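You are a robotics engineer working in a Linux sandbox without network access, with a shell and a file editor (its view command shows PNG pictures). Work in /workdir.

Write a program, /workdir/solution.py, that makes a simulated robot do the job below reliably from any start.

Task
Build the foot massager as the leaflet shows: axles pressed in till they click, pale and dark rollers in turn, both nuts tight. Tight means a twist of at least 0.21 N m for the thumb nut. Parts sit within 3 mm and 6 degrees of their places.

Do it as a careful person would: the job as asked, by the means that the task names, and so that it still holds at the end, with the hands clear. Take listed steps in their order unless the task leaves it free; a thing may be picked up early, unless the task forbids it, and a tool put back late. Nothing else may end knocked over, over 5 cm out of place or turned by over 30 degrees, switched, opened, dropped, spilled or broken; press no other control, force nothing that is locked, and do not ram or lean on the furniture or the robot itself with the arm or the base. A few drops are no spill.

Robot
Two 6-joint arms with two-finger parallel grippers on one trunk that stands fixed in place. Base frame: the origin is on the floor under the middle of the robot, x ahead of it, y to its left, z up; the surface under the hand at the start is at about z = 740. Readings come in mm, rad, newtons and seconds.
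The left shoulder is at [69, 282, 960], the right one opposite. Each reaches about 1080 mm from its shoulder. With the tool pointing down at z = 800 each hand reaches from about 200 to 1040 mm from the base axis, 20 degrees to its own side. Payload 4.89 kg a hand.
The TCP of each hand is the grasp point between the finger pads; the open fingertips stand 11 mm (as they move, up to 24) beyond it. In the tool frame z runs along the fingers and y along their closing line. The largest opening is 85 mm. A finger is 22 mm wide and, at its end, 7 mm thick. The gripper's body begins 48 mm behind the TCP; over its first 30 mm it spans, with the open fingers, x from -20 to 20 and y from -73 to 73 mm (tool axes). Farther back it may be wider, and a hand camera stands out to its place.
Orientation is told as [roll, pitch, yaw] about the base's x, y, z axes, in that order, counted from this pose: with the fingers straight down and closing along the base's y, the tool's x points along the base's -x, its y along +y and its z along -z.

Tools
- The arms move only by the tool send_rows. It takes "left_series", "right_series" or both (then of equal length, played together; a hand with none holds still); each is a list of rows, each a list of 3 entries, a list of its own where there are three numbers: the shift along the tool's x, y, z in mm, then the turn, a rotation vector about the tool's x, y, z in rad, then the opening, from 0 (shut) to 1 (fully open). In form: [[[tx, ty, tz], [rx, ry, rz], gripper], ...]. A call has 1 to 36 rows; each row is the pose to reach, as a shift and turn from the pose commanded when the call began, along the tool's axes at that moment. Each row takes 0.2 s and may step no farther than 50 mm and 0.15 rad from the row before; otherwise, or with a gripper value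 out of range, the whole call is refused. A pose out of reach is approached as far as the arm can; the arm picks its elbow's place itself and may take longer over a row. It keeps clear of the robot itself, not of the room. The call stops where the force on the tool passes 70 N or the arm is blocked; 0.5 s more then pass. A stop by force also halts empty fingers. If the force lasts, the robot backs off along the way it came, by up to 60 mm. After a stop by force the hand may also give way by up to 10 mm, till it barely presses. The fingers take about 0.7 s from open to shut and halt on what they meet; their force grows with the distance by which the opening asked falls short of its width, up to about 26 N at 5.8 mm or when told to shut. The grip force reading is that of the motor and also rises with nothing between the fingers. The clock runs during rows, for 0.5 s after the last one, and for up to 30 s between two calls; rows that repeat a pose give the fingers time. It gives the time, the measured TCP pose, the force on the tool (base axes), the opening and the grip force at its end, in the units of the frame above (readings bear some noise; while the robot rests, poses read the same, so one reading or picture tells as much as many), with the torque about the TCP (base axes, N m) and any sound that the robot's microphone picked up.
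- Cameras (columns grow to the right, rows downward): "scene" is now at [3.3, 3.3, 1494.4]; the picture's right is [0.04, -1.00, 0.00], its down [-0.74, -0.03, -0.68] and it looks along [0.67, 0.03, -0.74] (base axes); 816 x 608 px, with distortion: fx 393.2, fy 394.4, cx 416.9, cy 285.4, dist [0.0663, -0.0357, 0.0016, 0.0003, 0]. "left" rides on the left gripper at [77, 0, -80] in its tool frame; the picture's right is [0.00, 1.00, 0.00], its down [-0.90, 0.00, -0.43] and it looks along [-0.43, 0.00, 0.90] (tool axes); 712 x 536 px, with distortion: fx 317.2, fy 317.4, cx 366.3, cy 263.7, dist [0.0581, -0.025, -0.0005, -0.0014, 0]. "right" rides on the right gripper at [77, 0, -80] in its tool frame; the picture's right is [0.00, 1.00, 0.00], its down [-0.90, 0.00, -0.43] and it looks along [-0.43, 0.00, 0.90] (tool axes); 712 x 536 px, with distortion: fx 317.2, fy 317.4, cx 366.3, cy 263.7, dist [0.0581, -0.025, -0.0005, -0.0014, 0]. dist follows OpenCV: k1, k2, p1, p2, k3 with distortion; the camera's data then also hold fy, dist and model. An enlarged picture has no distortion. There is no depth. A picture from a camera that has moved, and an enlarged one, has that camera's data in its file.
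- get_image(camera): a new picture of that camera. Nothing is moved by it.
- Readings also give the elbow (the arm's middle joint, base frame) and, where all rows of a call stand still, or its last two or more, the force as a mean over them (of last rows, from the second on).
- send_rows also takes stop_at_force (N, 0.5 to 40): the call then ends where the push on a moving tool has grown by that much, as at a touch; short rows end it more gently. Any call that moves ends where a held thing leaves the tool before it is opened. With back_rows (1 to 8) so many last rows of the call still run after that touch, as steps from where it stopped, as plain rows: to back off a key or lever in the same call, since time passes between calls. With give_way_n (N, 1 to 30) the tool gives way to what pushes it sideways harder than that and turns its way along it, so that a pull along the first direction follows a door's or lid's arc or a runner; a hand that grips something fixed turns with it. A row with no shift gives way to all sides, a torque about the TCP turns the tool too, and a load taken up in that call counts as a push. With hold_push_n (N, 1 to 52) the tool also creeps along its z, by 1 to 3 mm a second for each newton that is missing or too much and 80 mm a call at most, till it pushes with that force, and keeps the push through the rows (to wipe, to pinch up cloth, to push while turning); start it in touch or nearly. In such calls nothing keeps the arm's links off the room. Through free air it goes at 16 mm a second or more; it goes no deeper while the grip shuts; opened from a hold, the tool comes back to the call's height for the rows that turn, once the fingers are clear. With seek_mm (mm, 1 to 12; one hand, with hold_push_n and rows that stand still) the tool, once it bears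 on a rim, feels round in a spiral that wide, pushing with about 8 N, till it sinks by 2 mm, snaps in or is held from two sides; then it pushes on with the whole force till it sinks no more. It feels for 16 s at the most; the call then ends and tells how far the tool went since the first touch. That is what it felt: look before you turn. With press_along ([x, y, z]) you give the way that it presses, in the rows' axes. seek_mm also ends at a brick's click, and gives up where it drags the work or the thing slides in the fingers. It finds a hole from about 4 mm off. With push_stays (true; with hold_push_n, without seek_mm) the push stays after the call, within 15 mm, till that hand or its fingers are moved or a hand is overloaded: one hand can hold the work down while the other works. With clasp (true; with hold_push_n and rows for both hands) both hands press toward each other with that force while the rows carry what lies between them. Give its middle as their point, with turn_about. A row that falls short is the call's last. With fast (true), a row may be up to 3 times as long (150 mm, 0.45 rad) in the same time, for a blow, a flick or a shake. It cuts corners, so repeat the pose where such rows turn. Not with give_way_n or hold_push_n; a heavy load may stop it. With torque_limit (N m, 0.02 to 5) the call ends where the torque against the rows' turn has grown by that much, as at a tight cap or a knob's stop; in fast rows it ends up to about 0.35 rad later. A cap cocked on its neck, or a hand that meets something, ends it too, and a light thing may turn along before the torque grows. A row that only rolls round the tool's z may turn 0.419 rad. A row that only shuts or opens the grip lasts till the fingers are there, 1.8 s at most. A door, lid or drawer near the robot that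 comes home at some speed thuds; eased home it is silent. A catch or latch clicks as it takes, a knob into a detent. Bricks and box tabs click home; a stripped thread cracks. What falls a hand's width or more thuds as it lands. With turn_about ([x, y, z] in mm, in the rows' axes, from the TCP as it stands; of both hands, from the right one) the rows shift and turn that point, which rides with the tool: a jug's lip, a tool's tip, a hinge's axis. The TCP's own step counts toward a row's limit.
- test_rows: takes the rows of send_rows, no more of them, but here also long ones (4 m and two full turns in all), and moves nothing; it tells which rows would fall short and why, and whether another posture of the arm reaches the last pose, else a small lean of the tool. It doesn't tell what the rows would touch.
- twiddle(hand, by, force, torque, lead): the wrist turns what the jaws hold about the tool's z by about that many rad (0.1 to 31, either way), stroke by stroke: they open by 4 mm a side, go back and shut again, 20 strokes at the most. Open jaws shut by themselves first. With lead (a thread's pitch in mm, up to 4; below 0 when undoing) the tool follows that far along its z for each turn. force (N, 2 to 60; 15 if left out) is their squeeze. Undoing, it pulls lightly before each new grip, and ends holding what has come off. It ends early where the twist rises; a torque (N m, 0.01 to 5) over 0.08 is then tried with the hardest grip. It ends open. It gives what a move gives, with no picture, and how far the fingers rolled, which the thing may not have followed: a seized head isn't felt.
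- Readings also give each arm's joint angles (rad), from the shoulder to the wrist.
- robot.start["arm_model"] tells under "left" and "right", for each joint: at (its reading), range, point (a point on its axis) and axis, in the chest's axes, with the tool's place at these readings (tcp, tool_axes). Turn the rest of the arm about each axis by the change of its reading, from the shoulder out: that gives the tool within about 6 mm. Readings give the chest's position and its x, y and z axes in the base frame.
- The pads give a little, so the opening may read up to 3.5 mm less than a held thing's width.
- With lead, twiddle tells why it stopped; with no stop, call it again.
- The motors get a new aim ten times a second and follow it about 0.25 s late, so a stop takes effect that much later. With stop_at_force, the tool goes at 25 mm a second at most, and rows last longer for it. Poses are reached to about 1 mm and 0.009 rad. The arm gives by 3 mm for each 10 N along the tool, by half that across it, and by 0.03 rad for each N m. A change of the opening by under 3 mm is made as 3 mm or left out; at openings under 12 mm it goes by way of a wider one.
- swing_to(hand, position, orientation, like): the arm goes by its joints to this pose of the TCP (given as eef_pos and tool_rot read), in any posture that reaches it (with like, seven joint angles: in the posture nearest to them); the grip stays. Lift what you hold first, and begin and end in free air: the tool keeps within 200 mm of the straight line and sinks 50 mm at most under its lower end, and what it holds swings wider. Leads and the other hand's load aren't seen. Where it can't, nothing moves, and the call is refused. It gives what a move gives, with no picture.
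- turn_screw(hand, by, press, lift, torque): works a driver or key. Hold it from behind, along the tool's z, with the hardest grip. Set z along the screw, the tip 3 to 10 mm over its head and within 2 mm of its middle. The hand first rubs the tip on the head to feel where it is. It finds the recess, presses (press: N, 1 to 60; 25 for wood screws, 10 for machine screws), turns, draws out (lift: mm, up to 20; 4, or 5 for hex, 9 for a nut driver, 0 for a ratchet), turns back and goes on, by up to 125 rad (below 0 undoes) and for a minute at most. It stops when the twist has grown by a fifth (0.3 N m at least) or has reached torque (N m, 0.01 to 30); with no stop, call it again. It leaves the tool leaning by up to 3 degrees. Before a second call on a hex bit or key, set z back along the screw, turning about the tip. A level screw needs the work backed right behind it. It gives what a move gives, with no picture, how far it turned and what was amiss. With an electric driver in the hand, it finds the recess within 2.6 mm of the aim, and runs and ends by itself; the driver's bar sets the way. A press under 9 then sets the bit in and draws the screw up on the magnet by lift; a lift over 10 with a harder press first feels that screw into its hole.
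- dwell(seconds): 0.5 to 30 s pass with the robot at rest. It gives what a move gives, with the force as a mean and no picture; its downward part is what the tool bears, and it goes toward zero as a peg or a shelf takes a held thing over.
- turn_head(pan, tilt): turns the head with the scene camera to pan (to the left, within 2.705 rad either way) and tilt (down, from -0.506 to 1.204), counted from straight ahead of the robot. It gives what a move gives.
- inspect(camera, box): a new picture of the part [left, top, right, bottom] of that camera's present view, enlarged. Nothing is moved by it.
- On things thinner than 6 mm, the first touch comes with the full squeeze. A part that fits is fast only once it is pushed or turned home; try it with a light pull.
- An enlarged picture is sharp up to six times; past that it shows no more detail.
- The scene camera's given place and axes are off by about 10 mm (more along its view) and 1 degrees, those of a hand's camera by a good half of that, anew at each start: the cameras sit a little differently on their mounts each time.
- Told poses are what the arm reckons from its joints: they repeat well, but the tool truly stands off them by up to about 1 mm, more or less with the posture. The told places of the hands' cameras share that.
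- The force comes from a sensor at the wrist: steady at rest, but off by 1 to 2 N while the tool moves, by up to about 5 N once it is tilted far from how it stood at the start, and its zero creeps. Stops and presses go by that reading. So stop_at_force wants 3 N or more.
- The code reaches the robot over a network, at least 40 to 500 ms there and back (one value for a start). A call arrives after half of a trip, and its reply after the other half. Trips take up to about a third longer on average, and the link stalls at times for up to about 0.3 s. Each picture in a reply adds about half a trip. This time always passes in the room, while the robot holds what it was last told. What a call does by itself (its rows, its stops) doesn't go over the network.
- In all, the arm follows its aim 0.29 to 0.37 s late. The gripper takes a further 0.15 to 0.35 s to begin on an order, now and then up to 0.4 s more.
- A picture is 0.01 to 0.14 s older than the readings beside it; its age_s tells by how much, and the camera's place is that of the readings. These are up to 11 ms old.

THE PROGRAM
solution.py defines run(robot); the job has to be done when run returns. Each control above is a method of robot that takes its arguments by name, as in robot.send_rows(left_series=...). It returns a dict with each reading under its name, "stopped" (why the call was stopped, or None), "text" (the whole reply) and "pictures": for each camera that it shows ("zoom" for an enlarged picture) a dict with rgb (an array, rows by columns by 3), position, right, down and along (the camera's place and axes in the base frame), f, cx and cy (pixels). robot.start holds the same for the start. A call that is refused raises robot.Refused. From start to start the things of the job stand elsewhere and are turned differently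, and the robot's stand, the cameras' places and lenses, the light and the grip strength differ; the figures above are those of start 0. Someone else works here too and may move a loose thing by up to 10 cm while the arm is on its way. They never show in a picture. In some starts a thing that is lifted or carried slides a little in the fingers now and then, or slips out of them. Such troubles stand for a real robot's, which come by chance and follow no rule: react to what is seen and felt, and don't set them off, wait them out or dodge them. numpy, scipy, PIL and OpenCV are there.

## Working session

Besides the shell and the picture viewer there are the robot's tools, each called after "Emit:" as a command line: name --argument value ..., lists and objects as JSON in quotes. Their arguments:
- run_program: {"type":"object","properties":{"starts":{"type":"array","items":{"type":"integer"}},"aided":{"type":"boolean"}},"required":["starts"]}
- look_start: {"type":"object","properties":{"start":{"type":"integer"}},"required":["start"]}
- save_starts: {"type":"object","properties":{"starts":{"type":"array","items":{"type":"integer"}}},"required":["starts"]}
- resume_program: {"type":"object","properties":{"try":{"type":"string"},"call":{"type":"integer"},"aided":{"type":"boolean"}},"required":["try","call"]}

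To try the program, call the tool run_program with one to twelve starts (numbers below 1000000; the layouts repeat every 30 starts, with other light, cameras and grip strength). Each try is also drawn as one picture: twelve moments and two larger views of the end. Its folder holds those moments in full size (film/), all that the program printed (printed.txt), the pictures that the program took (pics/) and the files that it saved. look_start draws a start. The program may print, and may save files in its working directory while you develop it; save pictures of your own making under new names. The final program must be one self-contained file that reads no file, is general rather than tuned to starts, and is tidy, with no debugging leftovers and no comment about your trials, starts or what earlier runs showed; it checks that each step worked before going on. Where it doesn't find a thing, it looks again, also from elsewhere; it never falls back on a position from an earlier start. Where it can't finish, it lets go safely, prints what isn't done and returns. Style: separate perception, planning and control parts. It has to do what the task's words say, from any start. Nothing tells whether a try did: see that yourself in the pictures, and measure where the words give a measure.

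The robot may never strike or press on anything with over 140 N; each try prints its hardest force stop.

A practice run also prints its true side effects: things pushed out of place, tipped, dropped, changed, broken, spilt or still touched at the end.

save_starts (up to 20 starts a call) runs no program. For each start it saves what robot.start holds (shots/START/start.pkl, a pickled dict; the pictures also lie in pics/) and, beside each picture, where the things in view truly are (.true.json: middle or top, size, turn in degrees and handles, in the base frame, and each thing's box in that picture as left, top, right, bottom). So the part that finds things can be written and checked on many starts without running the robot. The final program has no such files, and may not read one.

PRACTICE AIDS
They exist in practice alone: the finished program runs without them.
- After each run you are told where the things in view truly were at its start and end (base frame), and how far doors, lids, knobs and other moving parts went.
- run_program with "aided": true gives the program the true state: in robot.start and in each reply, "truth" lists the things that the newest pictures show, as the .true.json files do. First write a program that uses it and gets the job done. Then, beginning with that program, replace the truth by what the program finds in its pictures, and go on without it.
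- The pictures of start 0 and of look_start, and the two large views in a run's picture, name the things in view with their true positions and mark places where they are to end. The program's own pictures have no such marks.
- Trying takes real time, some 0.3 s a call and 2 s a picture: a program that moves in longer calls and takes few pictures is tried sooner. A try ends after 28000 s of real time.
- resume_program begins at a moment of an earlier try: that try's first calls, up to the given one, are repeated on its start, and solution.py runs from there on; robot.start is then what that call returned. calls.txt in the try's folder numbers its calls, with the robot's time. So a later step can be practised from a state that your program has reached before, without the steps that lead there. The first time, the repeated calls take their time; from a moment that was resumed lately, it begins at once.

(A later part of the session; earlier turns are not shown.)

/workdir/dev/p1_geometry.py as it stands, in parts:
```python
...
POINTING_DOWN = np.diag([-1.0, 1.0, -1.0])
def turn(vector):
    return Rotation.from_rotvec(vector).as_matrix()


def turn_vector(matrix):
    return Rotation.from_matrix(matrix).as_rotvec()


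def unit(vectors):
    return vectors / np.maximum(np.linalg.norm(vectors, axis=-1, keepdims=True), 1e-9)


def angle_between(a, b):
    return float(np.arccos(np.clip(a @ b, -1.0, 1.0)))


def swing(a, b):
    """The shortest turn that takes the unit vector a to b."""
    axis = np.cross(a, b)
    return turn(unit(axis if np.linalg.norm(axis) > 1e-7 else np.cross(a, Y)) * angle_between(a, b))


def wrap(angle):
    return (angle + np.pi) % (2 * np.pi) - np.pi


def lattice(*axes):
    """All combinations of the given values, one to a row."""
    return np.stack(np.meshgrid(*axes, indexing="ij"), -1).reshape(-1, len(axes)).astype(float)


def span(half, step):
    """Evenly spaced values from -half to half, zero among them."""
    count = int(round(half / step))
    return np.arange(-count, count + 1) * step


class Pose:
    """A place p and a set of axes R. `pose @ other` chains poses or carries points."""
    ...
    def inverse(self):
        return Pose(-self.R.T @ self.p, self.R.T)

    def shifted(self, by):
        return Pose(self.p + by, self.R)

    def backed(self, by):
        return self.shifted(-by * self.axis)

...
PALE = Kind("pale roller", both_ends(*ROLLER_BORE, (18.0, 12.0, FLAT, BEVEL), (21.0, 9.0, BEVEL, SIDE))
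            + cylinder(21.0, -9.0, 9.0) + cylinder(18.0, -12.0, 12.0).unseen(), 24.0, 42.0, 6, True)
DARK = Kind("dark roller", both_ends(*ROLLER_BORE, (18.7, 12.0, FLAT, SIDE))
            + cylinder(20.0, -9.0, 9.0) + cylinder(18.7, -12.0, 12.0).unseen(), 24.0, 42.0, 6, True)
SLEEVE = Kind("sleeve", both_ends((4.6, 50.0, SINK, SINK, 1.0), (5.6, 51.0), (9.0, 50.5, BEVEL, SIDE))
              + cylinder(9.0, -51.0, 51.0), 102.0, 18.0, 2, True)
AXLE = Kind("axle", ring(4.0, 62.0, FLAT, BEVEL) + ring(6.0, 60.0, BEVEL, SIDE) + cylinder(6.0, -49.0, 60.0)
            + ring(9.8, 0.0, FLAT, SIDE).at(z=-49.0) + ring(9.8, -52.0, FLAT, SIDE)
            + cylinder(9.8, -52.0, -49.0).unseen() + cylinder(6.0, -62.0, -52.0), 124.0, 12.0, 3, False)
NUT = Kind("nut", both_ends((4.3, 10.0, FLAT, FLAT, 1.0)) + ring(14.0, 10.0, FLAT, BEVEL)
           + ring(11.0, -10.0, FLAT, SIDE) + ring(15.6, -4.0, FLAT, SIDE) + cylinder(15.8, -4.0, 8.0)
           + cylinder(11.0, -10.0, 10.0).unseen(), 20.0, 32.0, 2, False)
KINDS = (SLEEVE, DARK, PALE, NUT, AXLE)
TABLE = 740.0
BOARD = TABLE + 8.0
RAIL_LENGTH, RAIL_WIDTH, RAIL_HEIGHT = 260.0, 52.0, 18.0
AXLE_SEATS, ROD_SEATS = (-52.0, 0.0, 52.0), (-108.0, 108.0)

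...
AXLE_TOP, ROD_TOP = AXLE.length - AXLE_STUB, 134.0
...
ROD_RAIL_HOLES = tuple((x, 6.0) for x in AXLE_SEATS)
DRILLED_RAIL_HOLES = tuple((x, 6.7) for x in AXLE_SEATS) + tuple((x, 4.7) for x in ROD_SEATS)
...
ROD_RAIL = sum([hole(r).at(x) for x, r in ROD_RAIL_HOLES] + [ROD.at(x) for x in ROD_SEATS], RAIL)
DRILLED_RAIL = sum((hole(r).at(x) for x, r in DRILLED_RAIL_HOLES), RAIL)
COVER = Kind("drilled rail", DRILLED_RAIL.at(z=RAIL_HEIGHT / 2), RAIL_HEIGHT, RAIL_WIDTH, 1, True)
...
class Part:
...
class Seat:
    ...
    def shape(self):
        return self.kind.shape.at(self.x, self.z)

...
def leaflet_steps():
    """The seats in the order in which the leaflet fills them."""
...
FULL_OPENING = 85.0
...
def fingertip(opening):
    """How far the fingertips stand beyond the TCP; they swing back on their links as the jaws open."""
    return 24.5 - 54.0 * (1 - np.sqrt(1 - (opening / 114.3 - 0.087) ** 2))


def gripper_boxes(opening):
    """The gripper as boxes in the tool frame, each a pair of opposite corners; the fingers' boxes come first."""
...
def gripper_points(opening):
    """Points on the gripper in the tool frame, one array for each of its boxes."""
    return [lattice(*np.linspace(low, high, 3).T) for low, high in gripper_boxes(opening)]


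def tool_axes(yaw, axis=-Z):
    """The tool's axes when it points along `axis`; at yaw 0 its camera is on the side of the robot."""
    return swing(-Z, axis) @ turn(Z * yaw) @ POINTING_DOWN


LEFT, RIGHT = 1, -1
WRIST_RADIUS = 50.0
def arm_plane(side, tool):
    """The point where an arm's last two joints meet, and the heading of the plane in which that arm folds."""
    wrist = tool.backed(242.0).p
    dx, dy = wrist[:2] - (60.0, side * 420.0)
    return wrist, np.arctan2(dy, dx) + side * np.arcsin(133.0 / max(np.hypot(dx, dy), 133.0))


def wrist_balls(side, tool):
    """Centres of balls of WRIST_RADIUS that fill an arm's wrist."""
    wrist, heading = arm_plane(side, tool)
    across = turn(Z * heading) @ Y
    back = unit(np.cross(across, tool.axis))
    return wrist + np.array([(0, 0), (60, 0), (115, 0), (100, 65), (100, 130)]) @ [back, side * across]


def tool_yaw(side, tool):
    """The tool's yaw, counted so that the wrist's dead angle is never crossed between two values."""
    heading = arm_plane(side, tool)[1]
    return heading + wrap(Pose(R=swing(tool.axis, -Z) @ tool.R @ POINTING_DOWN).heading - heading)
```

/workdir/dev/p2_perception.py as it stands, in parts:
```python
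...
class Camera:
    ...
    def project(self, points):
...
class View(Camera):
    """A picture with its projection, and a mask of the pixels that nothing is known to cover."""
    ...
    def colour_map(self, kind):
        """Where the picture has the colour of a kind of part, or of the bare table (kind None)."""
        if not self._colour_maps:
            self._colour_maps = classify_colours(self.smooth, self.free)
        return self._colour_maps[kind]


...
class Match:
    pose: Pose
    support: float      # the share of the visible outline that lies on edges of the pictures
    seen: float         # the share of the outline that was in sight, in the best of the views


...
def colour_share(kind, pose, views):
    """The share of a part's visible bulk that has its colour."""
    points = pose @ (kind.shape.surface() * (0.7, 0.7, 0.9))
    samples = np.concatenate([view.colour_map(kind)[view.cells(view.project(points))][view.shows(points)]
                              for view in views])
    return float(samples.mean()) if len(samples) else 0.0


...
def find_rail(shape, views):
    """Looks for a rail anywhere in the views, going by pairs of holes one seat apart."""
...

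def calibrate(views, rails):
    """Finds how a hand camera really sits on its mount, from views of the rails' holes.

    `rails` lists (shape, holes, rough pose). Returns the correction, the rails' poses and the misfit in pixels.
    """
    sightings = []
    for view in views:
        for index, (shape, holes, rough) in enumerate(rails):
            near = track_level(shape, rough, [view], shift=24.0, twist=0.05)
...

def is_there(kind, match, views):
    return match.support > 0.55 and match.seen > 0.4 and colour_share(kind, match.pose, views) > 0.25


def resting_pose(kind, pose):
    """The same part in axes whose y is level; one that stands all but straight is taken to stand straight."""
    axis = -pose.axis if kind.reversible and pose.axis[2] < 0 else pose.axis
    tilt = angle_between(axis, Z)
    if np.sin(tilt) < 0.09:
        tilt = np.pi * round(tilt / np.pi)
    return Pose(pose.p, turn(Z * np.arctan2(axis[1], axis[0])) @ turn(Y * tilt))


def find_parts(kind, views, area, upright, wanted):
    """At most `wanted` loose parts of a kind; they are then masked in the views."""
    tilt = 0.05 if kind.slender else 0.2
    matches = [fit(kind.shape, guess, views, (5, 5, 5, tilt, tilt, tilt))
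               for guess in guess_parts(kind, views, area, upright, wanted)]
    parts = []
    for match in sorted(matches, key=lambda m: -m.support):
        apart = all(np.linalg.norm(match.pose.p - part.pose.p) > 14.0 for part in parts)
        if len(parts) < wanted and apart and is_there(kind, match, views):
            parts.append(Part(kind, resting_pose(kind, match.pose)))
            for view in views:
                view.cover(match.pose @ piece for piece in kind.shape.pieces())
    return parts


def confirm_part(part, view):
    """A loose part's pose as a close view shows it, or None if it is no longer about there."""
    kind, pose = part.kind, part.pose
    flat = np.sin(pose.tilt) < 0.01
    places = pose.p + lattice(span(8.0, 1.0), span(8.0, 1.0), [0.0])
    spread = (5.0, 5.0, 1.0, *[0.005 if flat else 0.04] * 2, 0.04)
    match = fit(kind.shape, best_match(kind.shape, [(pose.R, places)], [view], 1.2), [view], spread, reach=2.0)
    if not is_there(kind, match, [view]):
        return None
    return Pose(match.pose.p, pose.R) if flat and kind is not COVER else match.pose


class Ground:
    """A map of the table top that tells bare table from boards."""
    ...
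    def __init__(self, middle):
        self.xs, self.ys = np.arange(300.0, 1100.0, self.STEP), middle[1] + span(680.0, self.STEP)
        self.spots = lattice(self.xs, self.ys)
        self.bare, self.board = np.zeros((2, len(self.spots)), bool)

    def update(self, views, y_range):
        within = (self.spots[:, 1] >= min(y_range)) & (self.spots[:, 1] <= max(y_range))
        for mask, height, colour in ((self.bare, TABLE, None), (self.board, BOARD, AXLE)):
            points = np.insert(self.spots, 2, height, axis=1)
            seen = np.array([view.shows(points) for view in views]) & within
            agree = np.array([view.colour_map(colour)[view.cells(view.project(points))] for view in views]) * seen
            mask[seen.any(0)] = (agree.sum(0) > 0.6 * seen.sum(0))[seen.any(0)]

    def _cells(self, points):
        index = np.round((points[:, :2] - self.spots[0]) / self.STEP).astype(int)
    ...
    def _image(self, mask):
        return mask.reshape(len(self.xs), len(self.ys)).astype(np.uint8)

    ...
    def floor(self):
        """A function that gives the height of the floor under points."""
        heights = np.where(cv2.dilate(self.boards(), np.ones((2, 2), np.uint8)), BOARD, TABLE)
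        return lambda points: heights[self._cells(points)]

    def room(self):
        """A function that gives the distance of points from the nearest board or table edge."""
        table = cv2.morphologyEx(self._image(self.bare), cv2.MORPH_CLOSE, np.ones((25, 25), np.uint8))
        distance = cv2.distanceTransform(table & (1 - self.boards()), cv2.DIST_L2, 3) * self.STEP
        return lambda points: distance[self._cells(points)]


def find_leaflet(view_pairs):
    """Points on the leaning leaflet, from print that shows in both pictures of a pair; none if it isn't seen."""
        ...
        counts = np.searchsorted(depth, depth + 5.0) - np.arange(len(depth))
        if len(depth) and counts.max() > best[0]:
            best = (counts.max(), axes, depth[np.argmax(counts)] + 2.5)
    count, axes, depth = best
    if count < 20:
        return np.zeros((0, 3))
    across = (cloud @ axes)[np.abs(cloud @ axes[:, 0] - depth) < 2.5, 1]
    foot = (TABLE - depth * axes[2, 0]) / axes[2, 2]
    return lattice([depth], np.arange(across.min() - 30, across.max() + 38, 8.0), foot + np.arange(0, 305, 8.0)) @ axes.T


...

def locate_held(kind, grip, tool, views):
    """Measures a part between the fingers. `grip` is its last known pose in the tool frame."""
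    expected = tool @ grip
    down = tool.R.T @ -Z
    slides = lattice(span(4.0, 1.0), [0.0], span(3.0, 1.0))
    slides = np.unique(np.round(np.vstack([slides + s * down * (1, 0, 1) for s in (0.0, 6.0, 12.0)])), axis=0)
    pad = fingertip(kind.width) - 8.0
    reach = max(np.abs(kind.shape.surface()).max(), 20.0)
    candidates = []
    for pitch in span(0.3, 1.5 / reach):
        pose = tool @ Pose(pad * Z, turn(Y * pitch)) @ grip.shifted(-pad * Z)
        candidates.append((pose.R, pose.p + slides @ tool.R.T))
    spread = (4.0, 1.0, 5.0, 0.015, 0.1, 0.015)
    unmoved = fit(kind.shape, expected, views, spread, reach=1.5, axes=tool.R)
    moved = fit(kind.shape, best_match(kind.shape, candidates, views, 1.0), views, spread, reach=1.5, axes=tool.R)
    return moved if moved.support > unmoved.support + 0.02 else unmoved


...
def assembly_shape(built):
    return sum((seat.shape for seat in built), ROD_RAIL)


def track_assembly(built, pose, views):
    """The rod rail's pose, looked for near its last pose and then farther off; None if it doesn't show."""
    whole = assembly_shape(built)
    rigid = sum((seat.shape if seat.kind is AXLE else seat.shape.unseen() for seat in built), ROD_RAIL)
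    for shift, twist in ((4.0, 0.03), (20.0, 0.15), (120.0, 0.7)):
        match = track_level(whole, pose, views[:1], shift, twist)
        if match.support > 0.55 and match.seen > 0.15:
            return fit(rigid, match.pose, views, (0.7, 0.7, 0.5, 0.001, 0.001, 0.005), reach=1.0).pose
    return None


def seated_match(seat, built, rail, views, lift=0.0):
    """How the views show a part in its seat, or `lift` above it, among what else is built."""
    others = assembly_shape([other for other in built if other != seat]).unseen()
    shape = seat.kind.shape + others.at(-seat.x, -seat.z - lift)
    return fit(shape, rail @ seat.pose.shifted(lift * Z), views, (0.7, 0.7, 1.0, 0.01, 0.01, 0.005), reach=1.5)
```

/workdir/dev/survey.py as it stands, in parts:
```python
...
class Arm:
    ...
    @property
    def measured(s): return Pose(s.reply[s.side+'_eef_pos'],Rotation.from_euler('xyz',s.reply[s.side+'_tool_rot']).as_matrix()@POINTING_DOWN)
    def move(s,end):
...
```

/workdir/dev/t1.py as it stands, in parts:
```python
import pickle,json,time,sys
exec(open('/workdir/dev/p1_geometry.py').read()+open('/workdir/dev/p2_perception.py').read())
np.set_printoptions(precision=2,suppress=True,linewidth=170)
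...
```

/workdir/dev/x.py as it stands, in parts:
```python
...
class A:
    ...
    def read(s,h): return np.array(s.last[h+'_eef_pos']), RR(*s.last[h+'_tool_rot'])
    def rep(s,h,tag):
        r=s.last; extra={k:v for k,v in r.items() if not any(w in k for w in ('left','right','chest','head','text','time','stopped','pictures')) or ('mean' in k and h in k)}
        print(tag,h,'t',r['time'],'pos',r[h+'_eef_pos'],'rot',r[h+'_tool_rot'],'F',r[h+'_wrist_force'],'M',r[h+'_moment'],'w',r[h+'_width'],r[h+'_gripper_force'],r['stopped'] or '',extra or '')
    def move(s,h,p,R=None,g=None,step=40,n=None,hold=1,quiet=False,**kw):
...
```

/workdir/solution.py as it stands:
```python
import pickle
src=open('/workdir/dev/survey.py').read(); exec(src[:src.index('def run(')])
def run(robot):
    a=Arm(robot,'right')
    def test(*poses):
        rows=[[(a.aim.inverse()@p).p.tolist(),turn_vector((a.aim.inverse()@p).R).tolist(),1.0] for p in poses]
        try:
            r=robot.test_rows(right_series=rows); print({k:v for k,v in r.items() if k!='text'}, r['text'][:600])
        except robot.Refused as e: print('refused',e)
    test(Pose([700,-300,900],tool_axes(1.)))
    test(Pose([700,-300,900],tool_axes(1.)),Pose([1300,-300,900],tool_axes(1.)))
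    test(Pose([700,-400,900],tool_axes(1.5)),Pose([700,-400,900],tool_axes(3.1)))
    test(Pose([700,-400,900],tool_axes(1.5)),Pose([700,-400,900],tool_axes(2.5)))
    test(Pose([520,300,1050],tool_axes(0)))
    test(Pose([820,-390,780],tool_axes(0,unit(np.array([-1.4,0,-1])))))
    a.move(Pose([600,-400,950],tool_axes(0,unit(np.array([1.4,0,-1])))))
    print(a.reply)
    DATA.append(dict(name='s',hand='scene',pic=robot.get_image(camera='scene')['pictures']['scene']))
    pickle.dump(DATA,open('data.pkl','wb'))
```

View /workdir/v/m1.png

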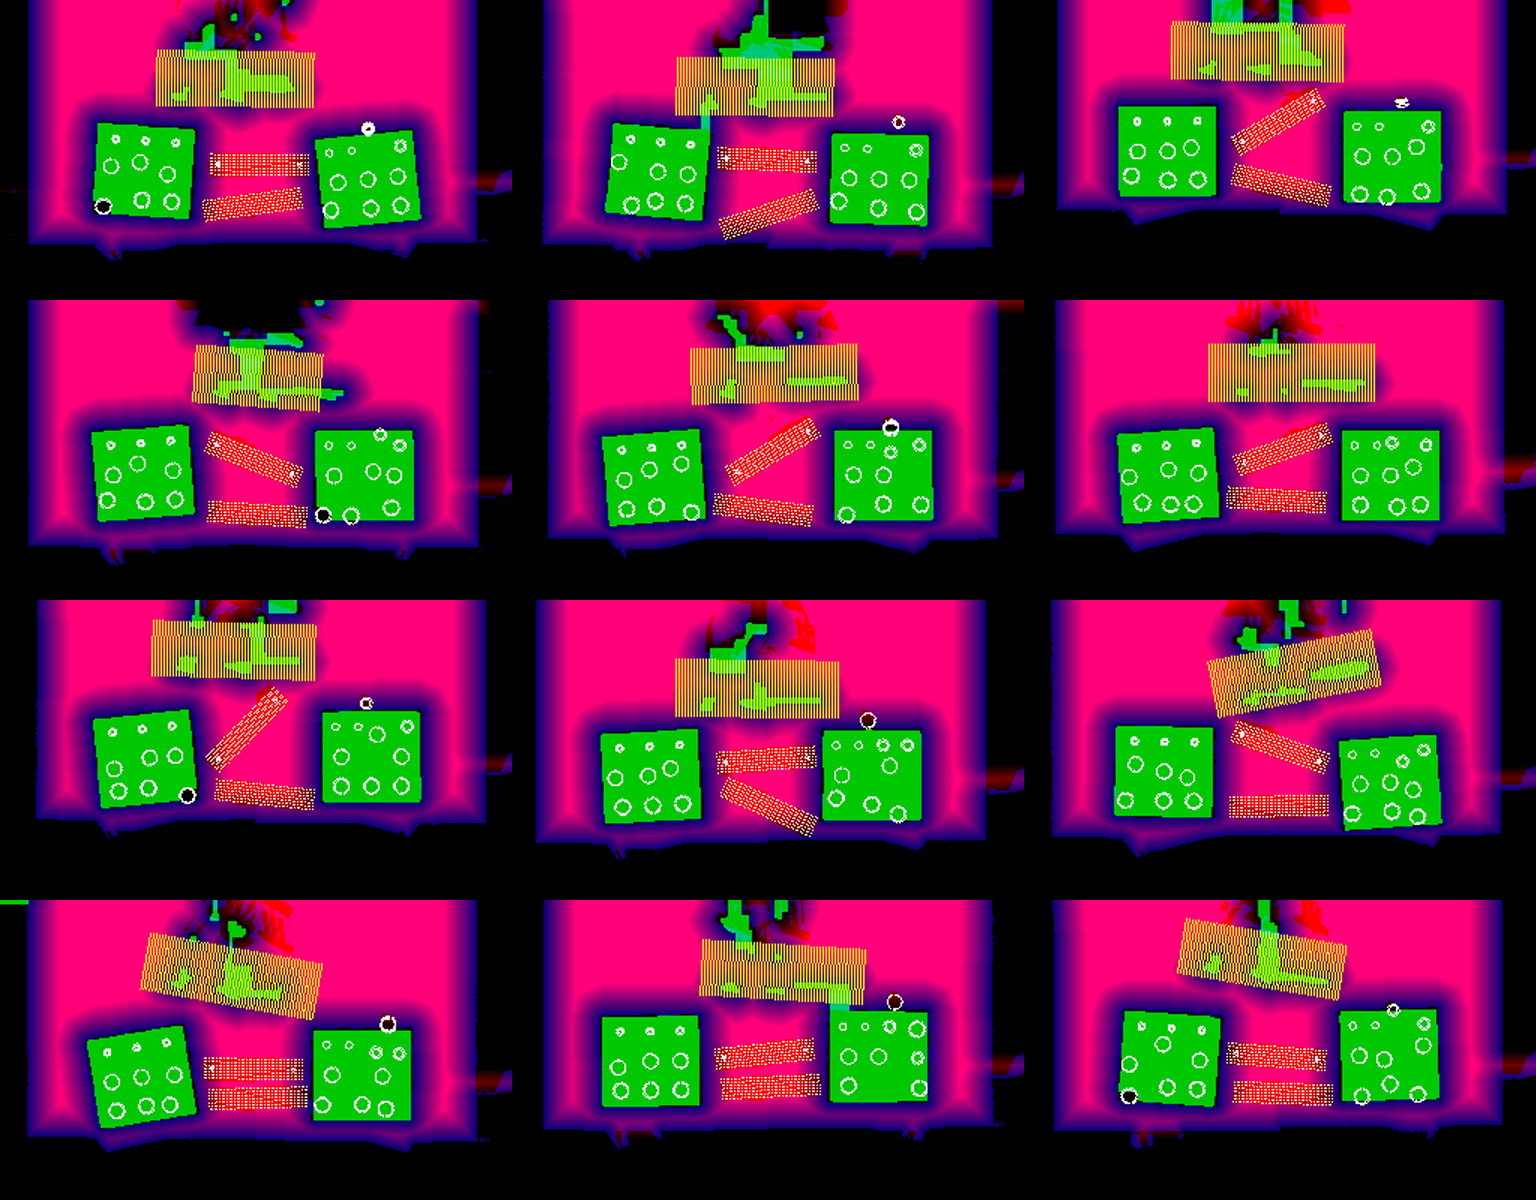

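```bash
cd /workdir; python3 - <<'E'
s=open('dev/p2_perception.py').read()
s=s.replace('''    return lattice([depth], np.arange(across.min() - 30, across.max() + 38, 8.0), foot + np.arange(0, 305, 8.0)) @ axes.T
''','''    half = max(np.ptp(across) / 2 + 20.0, LEAFLET_WIDTH - np.ptp(across) / 2)
    return lattice([depth], (across.min() + across.max()) / 2 + span(half, 8.0), foot + np.arange(0, 305, 8.0)) @ axes.T
''')
s=s.replace('''        self.bare, self.board = np.zeros((2, len(self.spots)), bool)''','''        self.seen, self.bare, self.board = np.zeros((3, len(self.spots)), bool)''')
s=s.replace('''            mask[seen.any(0)] = (agree.sum(0) > 0.6 * seen.sum(0))[seen.any(0)]
''','''            mask[seen.any(0)] = (agree.sum(0) > 0.6 * seen.sum(0))[seen.any(0)]
            self.seen |= seen.any(0)
''')
s=s.replace('''        table = cv2.morphologyEx(self._image(self.bare), cv2.MORPH_CLOSE, np.ones((25, 25), np.uint8))
''','''        bare = self._image(self.bare)
        hidden = cv2.morphologyEx(bare, cv2.MORPH_CLOSE, np.ones((41, 41), np.uint8)) & self._image(~self.seen)
        table = cv2.morphologyEx(bare | hidden, cv2.MORPH_CLOSE, np.ones((5, 5), np.uint8))
''')
open('dev/p2_perception.py','w').write(s)
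s=open('dev/p1_geometry.py').read()
s=s.replace("BOARD = TABLE + 8.0\n","BOARD = TABLE + 8.0\nLEAFLET_WIDTH = 420.0\n")
s=s.replace("    if np.sin(tilt)","    if np.sin(tilt)")
s=s.replace('''    return float(np.arccos(np.clip(a @ b, -1.0, 1.0)))''','''    return float(np.arctan2(np.linalg.norm(np.cross(a, b)), a @ b))''')
open('dev/p1_geometry.py','w').write(s)
E
cat > dev/p3_planning.py <<'E'


# ======================================================================================================
# Planning
# ======================================================================================================

SKY = TABLE + RAIL_HEIGHT + ROD_TOP + NUT.length + 12.0     # over everything but the leaflet
ROOMY, TIGHT = 10.0, 2.5                                    # gaps round the gripper: all it wants, the least it needs
STEEPEST = np.radians(57.0)                                 # the tool's largest lean
JAW_MARGIN = 14.0                                           # how much wider than a part the jaws open to take it
APPROACH = 45.0                                             # how far from a grasp the hand stops to look


@dataclass
class Scene:
    """What is known of the table."""
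    middle: np.ndarray
    rail: Pose
    ground: Ground
    leaflet: np.ndarray = field(default_factory=lambda: np.zeros((0, 3)))
    loose: list = field(default_factory=list)
    built: list = field(default_factory=list)

    def side_of(self, point):
        return LEFT if point[1] > self.middle[1] else RIGHT

    def missing(self, kind):
        return kind.count - sum(thing.kind is kind for thing in self.loose + self.built)

    def pieces(self):
        things = [(self.rail, assembly_shape(self.built))] + [(part.pose, part.kind.shape) for part in self.loose]
        return [pose @ piece for pose, shape in things for piece in shape.pieces()]

    def obstacles(self, without=None):
        return np.vstack([self.rail @ assembly_shape(self.built).surface(), self.leaflet]
                         + [part.surface() for part in self.loose if part is not without])


class Checker:
    """Tests poses of one hand against the scene as it is now."""

    def __init__(self, scene, side, without=None):
        self.side = side
        self.points = scene.obstacles(without)
        self.tree = cKDTree(self.points)
        self.floor = scene.ground.floor()

    def gap(self, tools, opening):
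        """The least gap between hand or wrist and the obstacles, up to ROOMY; below zero where they meet."""
        low, high = gripper_boxes(opening).transpose(1, 0, 2)[:, :, None]
        least = ROOMY
        for tool in tools:
            local = tool.inverse() @ self.points
            local = local[((local > low.min(0) - ROOMY) & (local < high.max(0) + ROOMY)).all(1)]
            balls = wrist_balls(self.side, tool)
            wrist = min(self.tree.query(balls)[0].min(), balls[:, 2].min() - BOARD) - WRIST_RADIUS
            least = min(np.maximum(low - local, local - high).max(2).min(initial=least), wrist)
            if least < TIGHT:
                break
        return least

    def headroom(self, tool, *openings):
        """How far the gripper's lowest point is over the table or a board."""
        points = tool @ np.vstack([box for opening in openings for box in gripper_points(opening)])
        return float((points[:, 2] - self.floor(points)).min())


def strain(side, tool):
    """How awkward a pose is for the arm; infinite where the wrist can't turn that far."""
    twist = abs(tool_yaw(side, tool) - arm_plane(side, tool)[1])
    return np.inf if twist > 2.8 else 0.3 * twist ** 2 + 3.0 * (np.pi - tool.tilt)


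def way_out(tool):
    """Poses on the way by which open fingers leave a part, or come to it: along the tool, then upright."""
    return [tool.backed(by) for by in (0.0, 15.0, 30.0)] + [tool.backed(APPROACH).shifted(up * Z) for up in (0, 35, 70)]


def pitch_of(grip):
    """The angle about the closing line between the fingers and a held part; above 0 its top leans to the camera."""
    return float(np.arctan2(grip.axis[0], -grip.axis[2]))


def fits_seat(kind, grip):
    """Whether a part held like this can go to its seat without being taken anew."""
    if kind.slender:
        pad = grip.inverse() @ (fingertip(kind.width) * Z)
        return -STEEPEST < pitch_of(grip) < 0.3 and pad[2] > kind.length / 2 - 45.0
    return abs(pitch_of(grip)) < 0.3 and abs(grip.p[0]) < (25.0 if kind is COVER else 7.0)


def tipping(kind, grip):
    """The tool's pitch that sets a held part down, as nearly upright as can be, and the part's tilt then."""
    gripper = np.vstack(gripper_points(kind.width + JAW_MARGIN))
    surface, pitch = grip @ kind.shape.surface(), pitch_of(grip)
    tilts = {AXLE: (90,), SLEEVE: (90, 0), COVER: (0,)}.get(kind, (0, 10, 20, 90, 180))
    for tilt in np.radians(tilts):
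        for lean in sorted((wrap(pitch - tilt), wrap(pitch + tilt)), key=abs):
            up = (POINTING_DOWN @ turn(Y * lean))[2]
            if abs(lean) < STEEPEST and (surface @ up).min() - (gripper @ up).min() < 5.0:
                return lean, tilt
    return None


@dataclass
class Grasp:
    part: Part
    side: int
    grip: Pose      # the part in the tool frame
    cost: float

    @property
    def tool(self):
        return self.part.pose @ self.grip.inverse()


def holds(kind, straight):
    """Poses of the tool in a part's frame with the fingertips 6 mm past a point of it: straight on, or all others."""
    if kind is COVER:
        points, rolls = [(x, 0.0, 1.0) for x in (0, 15, -15, 60, -60, 90, -90, 118, -118)], (0.0, np.pi)
    else:
        heights = (kind.length / 2 - 20.0, 0.0) if kind.slender else (0.5,)
        points, rolls = [(0.0, 0.0, z) for z in heights], np.arange(24) * np.pi / 12
    pitches = np.radians([0] + [sign * angle for angle in (20, 35, 45, 55, 70, 90, 125, 145, 179) for sign in (1, -1)])
    for point in points:
        for roll in rolls:
            for pitch in pitches:
                if straight == (pitch == 0 and point in points[:3 if kind is COVER else 1]):
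                    axes = turn(Z * roll) @ POINTING_DOWN @ turn(Y * pitch)
                    yield Pose(point, axes).backed(fingertip(kind.width) - 6.0)


def bite(kind, grip):
    """How long a stretch of the part's side lies between the pads."""
    local = grip @ (span(kind.length / 2 - 1.0, 1.0)[:, None] * Z)
    across = 0.0 if kind is COVER else np.abs(local[:, 0])
    return int(((across < 11.0) & (local[:, 2] < fingertip(kind.width))).sum())


def plan_grasps(scene, part, side, straight):
    """The grasps of a loose part that touch nothing else and lead on to its seat or to a better way of lying."""
    kind, checker = part.kind, Checker(scene, side, without=part)
    opening, lying = kind.width + JAW_MARGIN, part.pose.tilt > 1.2
    ends = (np.eye(3), turn(Y * np.pi))[:2 if kind.reversible and lying else 1]
    grasps = []
    for tool in (part.pose @ Pose(R=end) @ hold for hold in holds(kind, straight) for end in ends):
        if np.pi - tool.tilt > STEEPEST or abs(tool.R[2, 1]) > (0.1 if lying else 0.8) or strain(side, tool) == np.inf:
            continue
        rise = max(0.0, 1.5 - checker.headroom(tool, opening, kind.width))
        tool = tool.shifted(rise * Z)
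        grip = tool.inverse() @ part.pose
        if bite(kind, grip) < 8:
            continue
        grip = upright_grip(kind, grip)
        cost = strain(side, tool) + 0.3 * rise
        if not fits_seat(kind, grip):
            way_down = tipping(kind, grip)
            if way_down is None:
                continue
            cost += 15.0 + 10.0 * way_down[1] + 0.03 * abs(grip.p[0])
        elif kind is COVER:
            cost += 0.3 * abs(grip.p[0])
        gap = checker.gap(way_out(tool) + [tool.shifted(up * Z) for up in (25, 60)], opening)
        if gap >= TIGHT:
            grasps.append(Grasp(part, side, tool.inverse() @ part.pose, cost + ROOMY - gap))
    return grasps


def upright_grip(kind, grip):
    """The same grip; of a part whose ends are alike, the end toward the palm counts as its top."""
    return grip @ Pose(R=turn(Y * np.pi)) if kind.reversible and grip.axis[2] > 0 else grip


def plan_set_down(scene, side, kind, grip, near):
    """Poses of the tool that leave a held part on bare table where it is easy to take again, best first."""
    lean, tilt = tipping(kind, grip) or (0.0, np.pi)
    checker, room = Checker(scene, side), scene.ground.room()
    surface = grip @ kind.shape.surface()
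    beside = cKDTree(checker.points[checker.points[:, 2] < SKY][:, :2])
    spots = scene.middle[:2] + lattice(np.arange(-220.0, 160.0, 10.0), span(560.0, 10.0))
    spots = spots[(room(spots) > kind.width / 2 + 20.0) & (side * (spots[:, 1] - scene.middle[1]) > -60.0)]
    wish = np.linalg.norm(spots - near.p[:2], axis=1) + 3.0 * np.maximum(0.0, 110.0 - beside.query(spots)[0])
    wish += 2.0 * np.maximum(0.0, 70.0 - room(spots)) * (kind is not COVER)
    plans = []
    for index in np.argsort(wish)[:400]:
        for yaw in tool_yaw(side, near) + (span(0.3, 0.1) if kind is COVER else np.arange(12) * np.pi / 6):
            axes = turn(Z * yaw) @ POINTING_DOWN @ turn(Y * lean)
            tool = Pose([*(spots[index] - (axes @ grip.p)[:2]), TABLE - (surface @ axes[2]).min()], axes)
            footprint = tool @ surface
            if room(footprint).min() < 10.0 or beside.query(footprint[:, :2])[0].min() < 10.0:
                continue
            tool = tool.shifted(max(0.0, 1.5 - checker.headroom(tool, kind.width + JAW_MARGIN, kind.width)) * Z)
            again = Pose((tool @ grip).p + 18.0 * Z, turn(Z * yaw) @ POINTING_DOWN)
            cost = wish[index] / 30 + strain(side, tool) - 4.0 * side * (tool @ grip).axis[1] + 4.0 * abs(yaw - tool_yaw(side, near)) * (kind is COVER)
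            if cost < np.inf and checker.gap(way_out(tool) + [again], kind.width + JAW_MARGIN) > 6.0:
                plans.append((cost, tool))
        if len(plans) > 20:
            break
    return [tool for _, tool in sorted(plans, key=lambda plan: plan[0])]


def seating_pose(seat, rail, grip, axes):
    """The tool's pose with the held part in its seat, turned as little as possible from the given axes."""
    axes = swing(axes @ grip.axis, rail.axis) @ axes
    if seat.kind is COVER:
        axes = turn(Z * wrap(2 * (rail.heading - Pose(R=axes @ grip.R).heading)) / 2) @ axes
    return Pose((rail @ seat.pose).p - axes @ grip.p, axes)


def viewing_pose(seat, seated):
    """A pose over the seat from which the camera sees past the held part to where it goes."""
    level = unit(seated.R[:, 1] * (1, 1, 0))
    if seat.kind is COVER:
        return seated.shifted((seat.stroke + 25.0) * Z - 75.0 * np.sign(level[0]) * level)
    toward_camera = unit(seated.R[:, 0] * (1, 1, 0))
    return seated.shifted((seat.stroke + 28.0) * Z - (15.0 if seat.kind.slender else 28.0) * toward_camera)


@dataclass
class Placement:
    seated: Pose
    short: float    # how far over its seat the part has to be let go, for the hand's sake
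    cost: float


def plan_placements(scene, side, seat, grip):
    """The ways to bring a held part into its seat, best first."""
    kind, checker = seat.kind, Checker(scene, side)
    opening = kind.width + 8.0
    along = scene.rail.heading + np.arange(2 if kind is COVER else 24) * np.pi / (1 if kind is COVER else 12)
    plans = []
    for yaw in along:
        seated = seating_pose(seat, scene.rail, grip, turn(Z * yaw) @ POINTING_DOWN @ turn(Y * pitch_of(grip)))
        if strain(side, seated) == np.inf:
            continue
        gap, short = checker.gap([viewing_pose(seat, seated)], opening), None
        for lift in np.arange(seat.stroke + 10.0, -4.0, -4.0).clip(0.0):
            here = checker.gap([seated.shifted(lift * Z)], opening)
            if min(gap, here) < TIGHT:
                break
            gap, short = min(gap, here), lift
        if short is None or short > (seat.stroke - 25.0 if kind in (PALE, DARK) else 0.0):
            continue
        gap = min(gap, checker.gap(way_out(seated.shifted(short * Z)), opening))
        if gap >= TIGHT:
            skew = abs(seated.R[:, 1] @ scene.rail.R[:, 0])
            plans.append(Placement(seated, short, strain(side, seated) + 0.3 * short + ROOMY - gap + 4.0 * skew ** 2))
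    return sorted(plans, key=lambda plan: plan.cost)


def line(side, start, end, step=45.0):
    """Poses from one to another, no farther apart than a row may step."""
    first, last = tool_yaw(side, start), tool_yaw(side, end)
    tilt = turn_vector(swing(start.axis, end.axis))
    count = int(np.ceil(max(np.linalg.norm(end.p - start.p) / step,
                            (abs(last - first) + 1.6 * np.linalg.norm(tilt)) / 0.14, 1.0)))
    return [Pose(start.p + t * (end.p - start.p), tool_axes(first + t * (last - first), turn(t * tilt) @ start.axis))
            for t in np.arange(1, count + 1) / count]


def route(scene, side, start, goal, load):
    """Corners of a way up, across and to a place over the goal. `load` is what is held, as points in the tool frame."""
    bulk = np.vstack(gripper_points(0.0) + gripper_points(FULL_OPENING) + [load])
    hang = max(-min((bulk @ tool.R[2]).min(), wrist_balls(side, tool)[:, 2].min() - tool.p[2] - WRIST_RADIUS)
               for tool in [start] + line(side, start, goal))
    leaflet = cKDTree(np.vstack([scene.leaflet, np.zeros(3)]))
    for level in (SKY, SKY + 50.0, SKY + 100.0):
        corners = [tool.shifted(max(0.0, level + hang - tool.p[2]) * Z) for tool in (start, goal)]
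        if all(leaflet.query(tool @ bulk)[0].min() > 20.0 for tool in line(side, *corners, step=20.0)[:-1]):
            break
    return corners


def calibration_poses(middle):
    return [Pose(middle + (x, 0.0, z), tool_axes(yaw, turn(Y * pitch) @ -Z)) for x, z, yaw, pitch in
            ((40, 210, 0.0, 0.0), (0, 210, 1.2, 0.0), (0, 230, 0.0, 0.35), (0, 210, -1.2, 0.0))]


def survey_poses(middle, side, wide):
    """Where a hand looks from to see its half of the table; a wide survey adds the far corners."""
    places = [(40, 130, 280, 0.0), (160, 300, 290, 0.0), (130, 450, 270, -0.9), (10, 440, 270, 0.0)]
    if wide:
        places += [(-90, 400, 260, 0.0), (-70, 90, 260, 0.0), (60, 0, 280, -1.3), (250, 420, 300, 0.0)]
    return [Pose(middle + (x, side * y, z), tool_axes(side * yaw)) for x, y, z, yaw in places]


def parking_pose(middle, side):
    return Pose((450.0, middle[1] + side * 480.0, 1050.0), tool_axes(0.0))
E
cat > dev/p4_control.py <<'E'


# ======================================================================================================
# Control
# ======================================================================================================

class Setback(Exception):
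    """A step went otherwise than planned."""


class Arm:
    """One arm with its gripper and camera.

    Rows count from the pose last commanded, which the robot doesn't tell. `aim` follows it by dead reckoning
    and is drawn toward `tool`, the pose in which the latest picture was taken.
    """

    def __init__(self, robot, side):
        self.robot, self.side = robot, side
        self.name = "left" if side == LEFT else "right"
        self.reply = robot.start
        self.opening = FULL_OPENING
        self.held = None            # a Part whose pose is in the tool frame
        self.sounds = ""
        self.correction = Pose()
        self.mounts = []
        self.reset_aim()

    def reading(self, name):
        return np.array(self.reply[f"{self.name}_{name}"])

    def measured(self):
        axes = Rotation.from_euler("xyz", self.reading("tool_rot")).as_matrix() @ POINTING_DOWN
        return Pose(self.reading("eef_pos"), axes)

    def reset_aim(self):
        self.aim = self.tool = self.measured()
        self.sightings = 1

    def load(self):
        return self.held.surface() if self.held else np.zeros((0, 3))

    # ------------------------------------------------------------------------------------------ pictures

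    def view_of(self, picture):
        """A picture of this hand's camera as a view with the gripper masked."""
        view = View(picture, self.correction)
        mount = self.measured().inverse() @ view.told
        self.mounts.append(np.r_[mount.p, turn_vector(mount.R)])
        mount = np.median(self.mounts, axis=0)
        self.tool = view.told @ Pose(mount[:3], turn(mount[3:])).inverse()
        view.cover(self.tool @ box for box in gripper_points(float(self.reading("width")))[:9])
        return view

    def look(self):
        view = self.view_of(self.robot.get_image(camera=self.name)["pictures"][self.name])
        self.sightings += 1
        shift, twist = self.tool.p - self.aim.p, turn_vector(self.tool.R @ self.aim.R.T)
        gain = 1.0 if np.linalg.norm(shift) > 1.5 else 0.5
        self.aim = Pose(self.aim.p + gain * shift, turn(max(1 / self.sightings, 0.15) * twist) @ self.aim.R)
        return view

    def look_closely(self, view, points):
        """An enlarged picture of the part of the present view that shows the points."""
        pixels = view.project(points)
        size = np.minimum(view.size, view.size * max(((np.ptp(pixels, axis=0) + 16) / view.size).max(), 1 / 5))
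        corner = np.clip((pixels.min(0) + pixels.max(0) - size) / 2, 0, view.size - size)
        box = [int(value) for value in (*corner, *(corner + size))]
        return self.view_of(self.robot.inspect(camera=self.name, box=box)["pictures"]["zoom"])

    # --------------------------------------------------------------------------------------------- moves

    def _rows(self, poses):
        steps = [self.aim.inverse() @ pose for pose in poses]
        return {f"{self.name}_series": [[step.p.tolist(), turn_vector(step.R).tolist(), self.opening / FULL_OPENING]
                                        for step in steps]}

    def _path(self, corners, step=45.0):
        poses = [self.aim]
        for corner in corners:
            poses += line(self.side, poses[-1], corner, step) + [corner]
        return poses[1:]

    def take_reply(self, reply):
        self.reply = reply
        self.sounds += str(reply.get("heard", ""))

    def _follow(self, poses, **options):
        """Sends poses in as few calls as may be. Returns why the robot stopped early, or None."""
        while poses:
            turned = np.cumsum([np.linalg.norm(turn_vector(a.R.T @ b.R)) for a, b in zip([self.aim] + poses, poses)])
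            count = min(36, int((turned < 2.9).sum()))
            self.take_reply(self.robot.send_rows(**self._rows(poses[:count]), **options))
            if self.reply["stopped"]:
                return self.reply["stopped"]
            self.aim, poses = poses[count - 1], poses[count:]
        return None

    def check_hold(self):
        if self.held and self.opening == 0 and abs(self.reading("width") - self.held.kind.width) > 4.0:
            name, self.held = self.held.kind.name, None
            raise Setback(f"the {name} is not in the hand")

    def reaches(self, *corners):
        path = self._path(corners, step=150.0)
        return "every row is in reach" in self.robot.test_rows(**self._rows(path[::-(1 + len(path) // 20)][::-1]))

    def move(self, *corners):
        """Goes through free air."""
        stop = self._follow(self._path(corners))
        if stop or np.linalg.norm(self.measured().p - self.aim.p) > 8.0:
            self.reset_aim()
            self.check_hold()
            raise Setback(f"the {self.name} hand was held up: {stop or 'out of reach'}")
        self.check_hold()

    def feel(self, goal, force=6.0, step=5.0):
        """Goes slowly straight to a pose and stops at a touch. Returns how far short of it the hand is."""
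        start = self.aim
        stop = self._follow(self._path([goal], step), stop_at_force=force)
        if stop:
            way = unit(goal.p - start.p)
            self.aim = goal.shifted(way * ((self.measured().p - goal.p) @ way))
            if "as much as was asked" not in stop:
                self.reset_aim()
                self.set_jaws(self.opening)
        self.check_hold()
        return float(np.linalg.norm(goal.p - self.aim.p)) if stop else 0.0

    def set_jaws(self, opening):
        self.opening = min(opening, FULL_OPENING)
        if self._follow([self.aim]):
            self.reset_aim()

    def let_go(self):
        """Opens the jaws a little and draws them off the part."""
        width, self.held = self.held.kind.width, None
        self.set_jaws(width + 8.0)
        self.move(self.aim.backed(APPROACH))

    def act(self, control, **arguments):
        """Runs one of the robot's own routines, after which the commanded pose has to be found again."""
        self.take_reply(control(**arguments))
        self.reset_aim()
E
cat > dev/p5_job.py <<'E'


# ======================================================================================================
# The job
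# ======================================================================================================

ATTEMPTS = 7
THREAD_PITCH = 1.25
TIGHTENING_TORQUE = 0.32


class Job:
    def __init__(self, robot):
        self.robot = robot
        self.arms = {side: Arm(robot, side) for side in (RIGHT, LEFT)}
        self.scene = None
        self.working = None     # the arm that is out over the table
        self.secured = set()    # axles that have clicked and nuts that are tight

    # ------------------------------------------------------------------------------------- getting about

    def take_turn(self, side):
        """Gives the table to one arm; the other one parks."""
        if self.working not in (None, self.arms[side]):
            self.park(self.working)
        self.working = self.arms[side]
        return self.working

    def park(self, arm):
        self.travel(arm, parking_pose(self.scene.middle, arm.side), FULL_OPENING)

    def travel(self, arm, goal, opening=None):
        """Up, across, and carefully down to a pose; the jaws change on the way across."""
        up, over = route(self.scene, arm.side, arm.aim, goal, arm.load())
        rise = up.p[2] - arm.aim.p[2]
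        corners = [arm.aim.shifted(14.0 * Z), up] if rise > 20.0 else [up] if rise > 0.0 else []
        if opening is not None and opening != arm.opening:
            if corners:
                arm.move(*corners)
            corners, arm.opening = [], opening
        arm.move(*corners, over)
        if over.p[2] > goal.p[2] and arm.feel(goal) > 0.0:
            raise Setback("something was in the hand's way")

    def can_travel(self, arm, goal, *further):
        return arm.reaches(*route(self.scene, arm.side, arm.aim, goal, arm.load()), goal, *further)

    # ------------------------------------------------------------------------------------ looking around

    def find_rails(self):
        """Rough poses of the rod rail and the drilled rail, seen from where the hands start or from elsewhere."""
        shapes = (ROD_RAIL, DRILLED_RAIL)
        views = [arm.view_of(self.robot.start["pictures"][arm.name]) for arm in self.arms.values()]
        lookouts = [(RIGHT, 600.0, -60.0), (RIGHT, 720.0, -140.0), (LEFT, 600.0, 260.0), (LEFT, 720.0, 200.0)]
        matches = [find_rail(shape, views) for shape in shapes]
        while min(match.support for match in matches) < 0.7 and lookouts:
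            side, x, y = lookouts.pop(0)
            arm = self.arms[side]
            arm.move(Pose((x, y, 1080.0), tool_axes(0.0)))
            views = [arm.look()]
            matches = [max(match, find_rail(shape, views), key=lambda m: m.support) for shape, match in zip(shapes, matches)]
        if min(match.support for match in matches) < 0.5:
            raise Setback("the rails are not to be seen")
        return [match.pose for match in matches]

    def get_bearings(self):
        """Finds the rails, measures on them how each camera sits, and finds the loose parts."""
        rail, cover = self.find_rails()
        rail = rail if rail.R[1, 0] > 0 else rail @ Pose(R=turn(Z * np.pi))
        middle = np.array([*(rail.p + cover.p)[:2] / 2, TABLE])
        self.scene = scene = Scene(middle, rail, Ground(middle))
        self.park(self.arms[LEFT])
        views = {}
        for side in (RIGHT, LEFT):
            arm, sights = self.take_turn(side), []
            for pose in calibration_poses(middle):
                self.travel(arm, pose)
                sights.append(arm.look())
            arm.correction, (scene.rail, cover), misfit = calibrate(
                sights, [(ROD_RAIL, ROD_RAIL_HOLES, scene.rail), (DRILLED_RAIL, DRILLED_RAIL_HOLES, cover)])
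            if misfit > 0.6:
                raise Setback(f"the {arm.name} camera's pictures of the rails disagree")
            views[side] = self.photograph(side, wide=False)
        scene.loose = [Part(COVER, cover.shifted(-RAIL_HEIGHT / 2 * Z))]
        scene.leaflet = find_leaflet([(shots[0], shots[k]) for shots in views.values() for k in (1, 3)])
        self.find_loose(views)

    def photograph(self, side, wide):
        arm, views = self.take_turn(side), []
        for pose in survey_poses(self.scene.middle, side, wide):
            self.travel(arm, pose, FULL_OPENING)
            views.append(arm.look())
        return views

    def find_loose(self, views):
        """Adds to the scene those of the missing parts that show in each side's views."""
        scene = self.scene
        x, y = scene.middle[:2]
        for view in sum(views.values(), []):
            view.colour_map(None)
            view.cover(scene.pieces())
        for upright in (True, False):
            for kind in KINDS:
                for side, shots in views.items():
                    area = ((x - 220.0, x + 340.0), (y - 20.0 * side, y + 600.0 * side))
                    if scene.missing(kind):
                        found = find_parts(kind, shots, area, upright and kind is not NUT, scene.missing(kind))
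                        scene.loose += found
                        for view in views.get(-side, []):
                            view.cover(part.pose @ piece for part in found for piece in part.kind.shape.pieces())
        for side, shots in views.items():
            scene.ground.update(shots, (y, y + 700.0 * side))

    # ---------------------------------------------------------------------------------------- the steps

    def choose_grasp(self, kind):
        """The best grasp in reach of any loose part of a kind; the arm at work goes on if it can."""
        scene, grasps = self.scene, []
        parts = [part for part in scene.loose if part.kind is kind]
        for straight in (True, False):
            for part in parts:
                near_middle = abs(part.pose.p[1] - scene.middle[1]) < 120.0
                for side in (RIGHT, LEFT) if near_middle else (scene.side_of(part.pose.p),):
                    for grasp in plan_grasps(scene, part, side, straight):
                        grasp.cost += 8.0 * (side != self.working.side) + np.linalg.norm(part.pose.p - scene.rail.p) / 200
                        grasps.append(grasp)
            grasps.sort(key=lambda grasp: grasp.cost)
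            for grasp in grasps[:25]:
                if self.can_travel(self.take_turn(grasp.side), grasp.tool.backed(APPROACH), grasp.tool):
                    return grasp
            grasps = []
        raise Setback(f"no {kind.name} can be taken" if parts else f"no {kind.name} is to be seen")

    def pick(self, grasp):
        """Takes a loose part, after a last look at it."""
        arm, part, kind = self.working, grasp.part, grasp.part.kind
        self.travel(arm, grasp.tool.backed(APPROACH), kind.width + JAW_MARGIN)
        seen = confirm_part(part, arm.look())
        if seen is None:
            raise Setback(f"the {kind.name} is no longer where it was")
        part.pose = seen
        tool = grasp.tool
        tool = tool.shifted(max(0.0, 1.5 - Checker(self.scene, arm.side).headroom(tool, arm.opening, kind.width)) * Z)
        arm.move(tool.backed(APPROACH - 15.0))
        if arm.feel(tool) > 3.0:
            raise Setback(f"the fingers met something on their way to the {kind.name}")
        arm.set_jaws(0.0)
        self.scene.loose.remove(part)
        grip = upright_grip(kind, arm.aim.inverse() @ part.pose)
        arm.held = Part(kind, Pose(grip.p * (1, 0, 1), swing(grip.axis, unit(grip.axis * (1, 0, 1))) @ grip.R))
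        arm.check_hold()

    def set_down(self):
        """Leaves the held part on bare table, as nearly upright as the grip allows."""
        arm, scene = self.working, self.scene
        kind, grip = arm.held.kind, arm.held.pose
        for tool in plan_set_down(scene, arm.side, kind, grip, arm.aim)[:12]:
            if self.can_travel(arm, tool.shifted(12.0 * Z), tool):
                break
        else:
            raise Setback(f"there is no room to put the {kind.name} down")
        self.travel(arm, tool.shifted(12.0 * Z))
        arm.feel(tool.shifted(-1.5 * Z), force=4.0, step=2.5)
        pose = arm.aim @ grip
        if kind is not COVER:
            axis = Z if pose.tilt < 0.45 else pose.axis
            pose = resting_pose(kind, Pose(pose.p, swing(Z, axis)))
        part = Part(kind, pose.shifted((TABLE - (pose @ kind.shape.surface())[:, 2].min()) * Z))
        arm.let_go()
        scene.loose.append(part)

    def measure(self, seat):
        """Measures the held part and the assembly in the same pictures."""
        arm, scene = self.working, self.scene
        view = arm.look()
        held = arm.held
        mouth = scene.rail @ (seat.pose.p + (seat.stroke - seat.kind.length / 2) * Z)
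        views = [view]
        if seat.kind is not COVER:
            views.append(arm.look_closely(view, np.vstack([arm.tool @ held.surface(), mouth + 14.0 * X, mouth - 14.0 * X,
                                                           mouth + 14.0 * Y, mouth - 14.0 * Y])))
        match = locate_held(held.kind, held.pose, arm.tool, views)
        if match.support < 0.4:
            raise Setback(f"the {held.kind.name} doesn't sit in the hand as it should")
        held.pose = arm.tool.inverse() @ match.pose
        for view in views:
            view.cover(match.pose @ piece for piece in held.kind.shape.pieces())
        rail = track_assembly(scene.built, scene.rail, views)
        if rail is None:
            raise Setback("the rod rail is not where it was")
        scene.rail = rail

    def line_up(self, seat):
        """Brings the held part over its seat, in line with it. Returns the seated pose to command, and the plan."""
        arm, scene = self.working, self.scene
        plan = None
        for _ in range(5):
            if not fits_seat(seat.kind, arm.held.pose):
                raise Setback(f"the {seat.kind.name} has shifted in the fingers")
            if plan is None:
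                plans = plan_placements(scene, arm.side, seat, arm.held.pose)[:8]
                plan = next((p for p in plans if self.can_travel(arm, viewing_pose(seat, p.seated), p.seated)), None)
                if plan is None:
                    raise Setback(f"the hand can't get at the place of the {seat}")
                self.travel(arm, viewing_pose(seat, plan.seated))
            self.measure(seat)
            wanted = seating_pose(seat, scene.rail, arm.held.pose, arm.tool.R)
            error = turn_vector(wanted.R @ arm.tool.R.T)
            if np.linalg.norm(wanted.p - plan.seated.p) > 20.0 or np.linalg.norm(error) > 0.15:
                plan = None
            elif np.linalg.norm(error) > (0.012 if seat.kind.slender or seat.kind is COVER else 0.04):
                arm.move(viewing_pose(seat, Pose(wanted.p, turn(error) @ arm.aim.R)))
            else:
                foot = arm.held.pose @ (-seat.kind.length / 2 * Z)
                return Pose(wanted @ foot - arm.tool.R @ foot, arm.aim.R), plan
        raise Setback(f"the {seat.kind.name} won't line up")

    def insert(self, seat):
        """Puts the held part into its seat and lets it go."""
        arm, kind = self.working, seat.kind
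        for _ in range(3):
            seated, plan = self.line_up(seat)
            start = seated.shifted((seat.stroke + 8.0) * Z)
            arm.move(*([start.shifted((arm.aim.p[2] - start.p[2]) * Z)] if kind is COVER else []), start)
            arm.sounds = ""
            depth = plan.short if plan.short > 0.0 else -3.0
            left = arm.feel(seated.shifted(depth * Z), force=7.0, step=2.5 if seat.stroke < 35.0 else 5.0)
            if kind is NUT:
                self.screw(seat)
                return
            if left + depth < plan.short + 4.0:
                break
            arm.move(arm.aim.shifted((start.p[2] - arm.aim.p[2]) * Z))
        else:
            raise Setback(f"the {seat} won't go in")
        if kind is AXLE:
            arm.feel(seated.shifted(-12.0 * Z), force=30.0, step=2.0)
            if "snap" in arm.sounds:
                self.secured.add(seat)
        arm.let_go()

    def screw(self, seat):
        raise Stop()

    def shows_in_seat(self, seat, views):
        scene = self.scene
        scene.rail = track_assembly(scene.built, scene.rail, views[:1]) or scene.rail
        match = seated_match(seat, scene.built, scene.rail, views)
        return is_there(seat.kind, match, views)

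    def fill(self, seat):
        """One attempt at a seat."""
        for _ in range(4):
            self.pick(self.choose_grasp(seat.kind))
            if fits_seat(seat.kind, self.working.held.pose):
                self.insert(seat)
                if not self.shows_in_seat(seat, [self.working.look()]):
                    raise Setback(f"the {seat} doesn't show in its place")
                self.scene.built.append(seat)
                return
            self.set_down()
        raise Setback(f"the {seat.kind.name} can't be taken the right way")
E
cat > dev/harness.py <<'E'


# ---------------------------------------------------------------- development harness (not in the final file)
import pickle, os, time, traceback, functools
np.set_printoptions(precision=2, suppress=True, linewidth=200)
class Stop(Exception): pass
LOG = None
def log(*a):
    print(*a, file=LOG, flush=True)
class Spy:
    def __init__(s, robot, n=0):
        s._r, s.n, s.start, s.Refused, s.t = robot, n, robot.start, robot.Refused, 0
    def __getattr__(s, name):
        f = getattr(s._r, name)
        def call(**k):
            r = f(**k); s.n += 1
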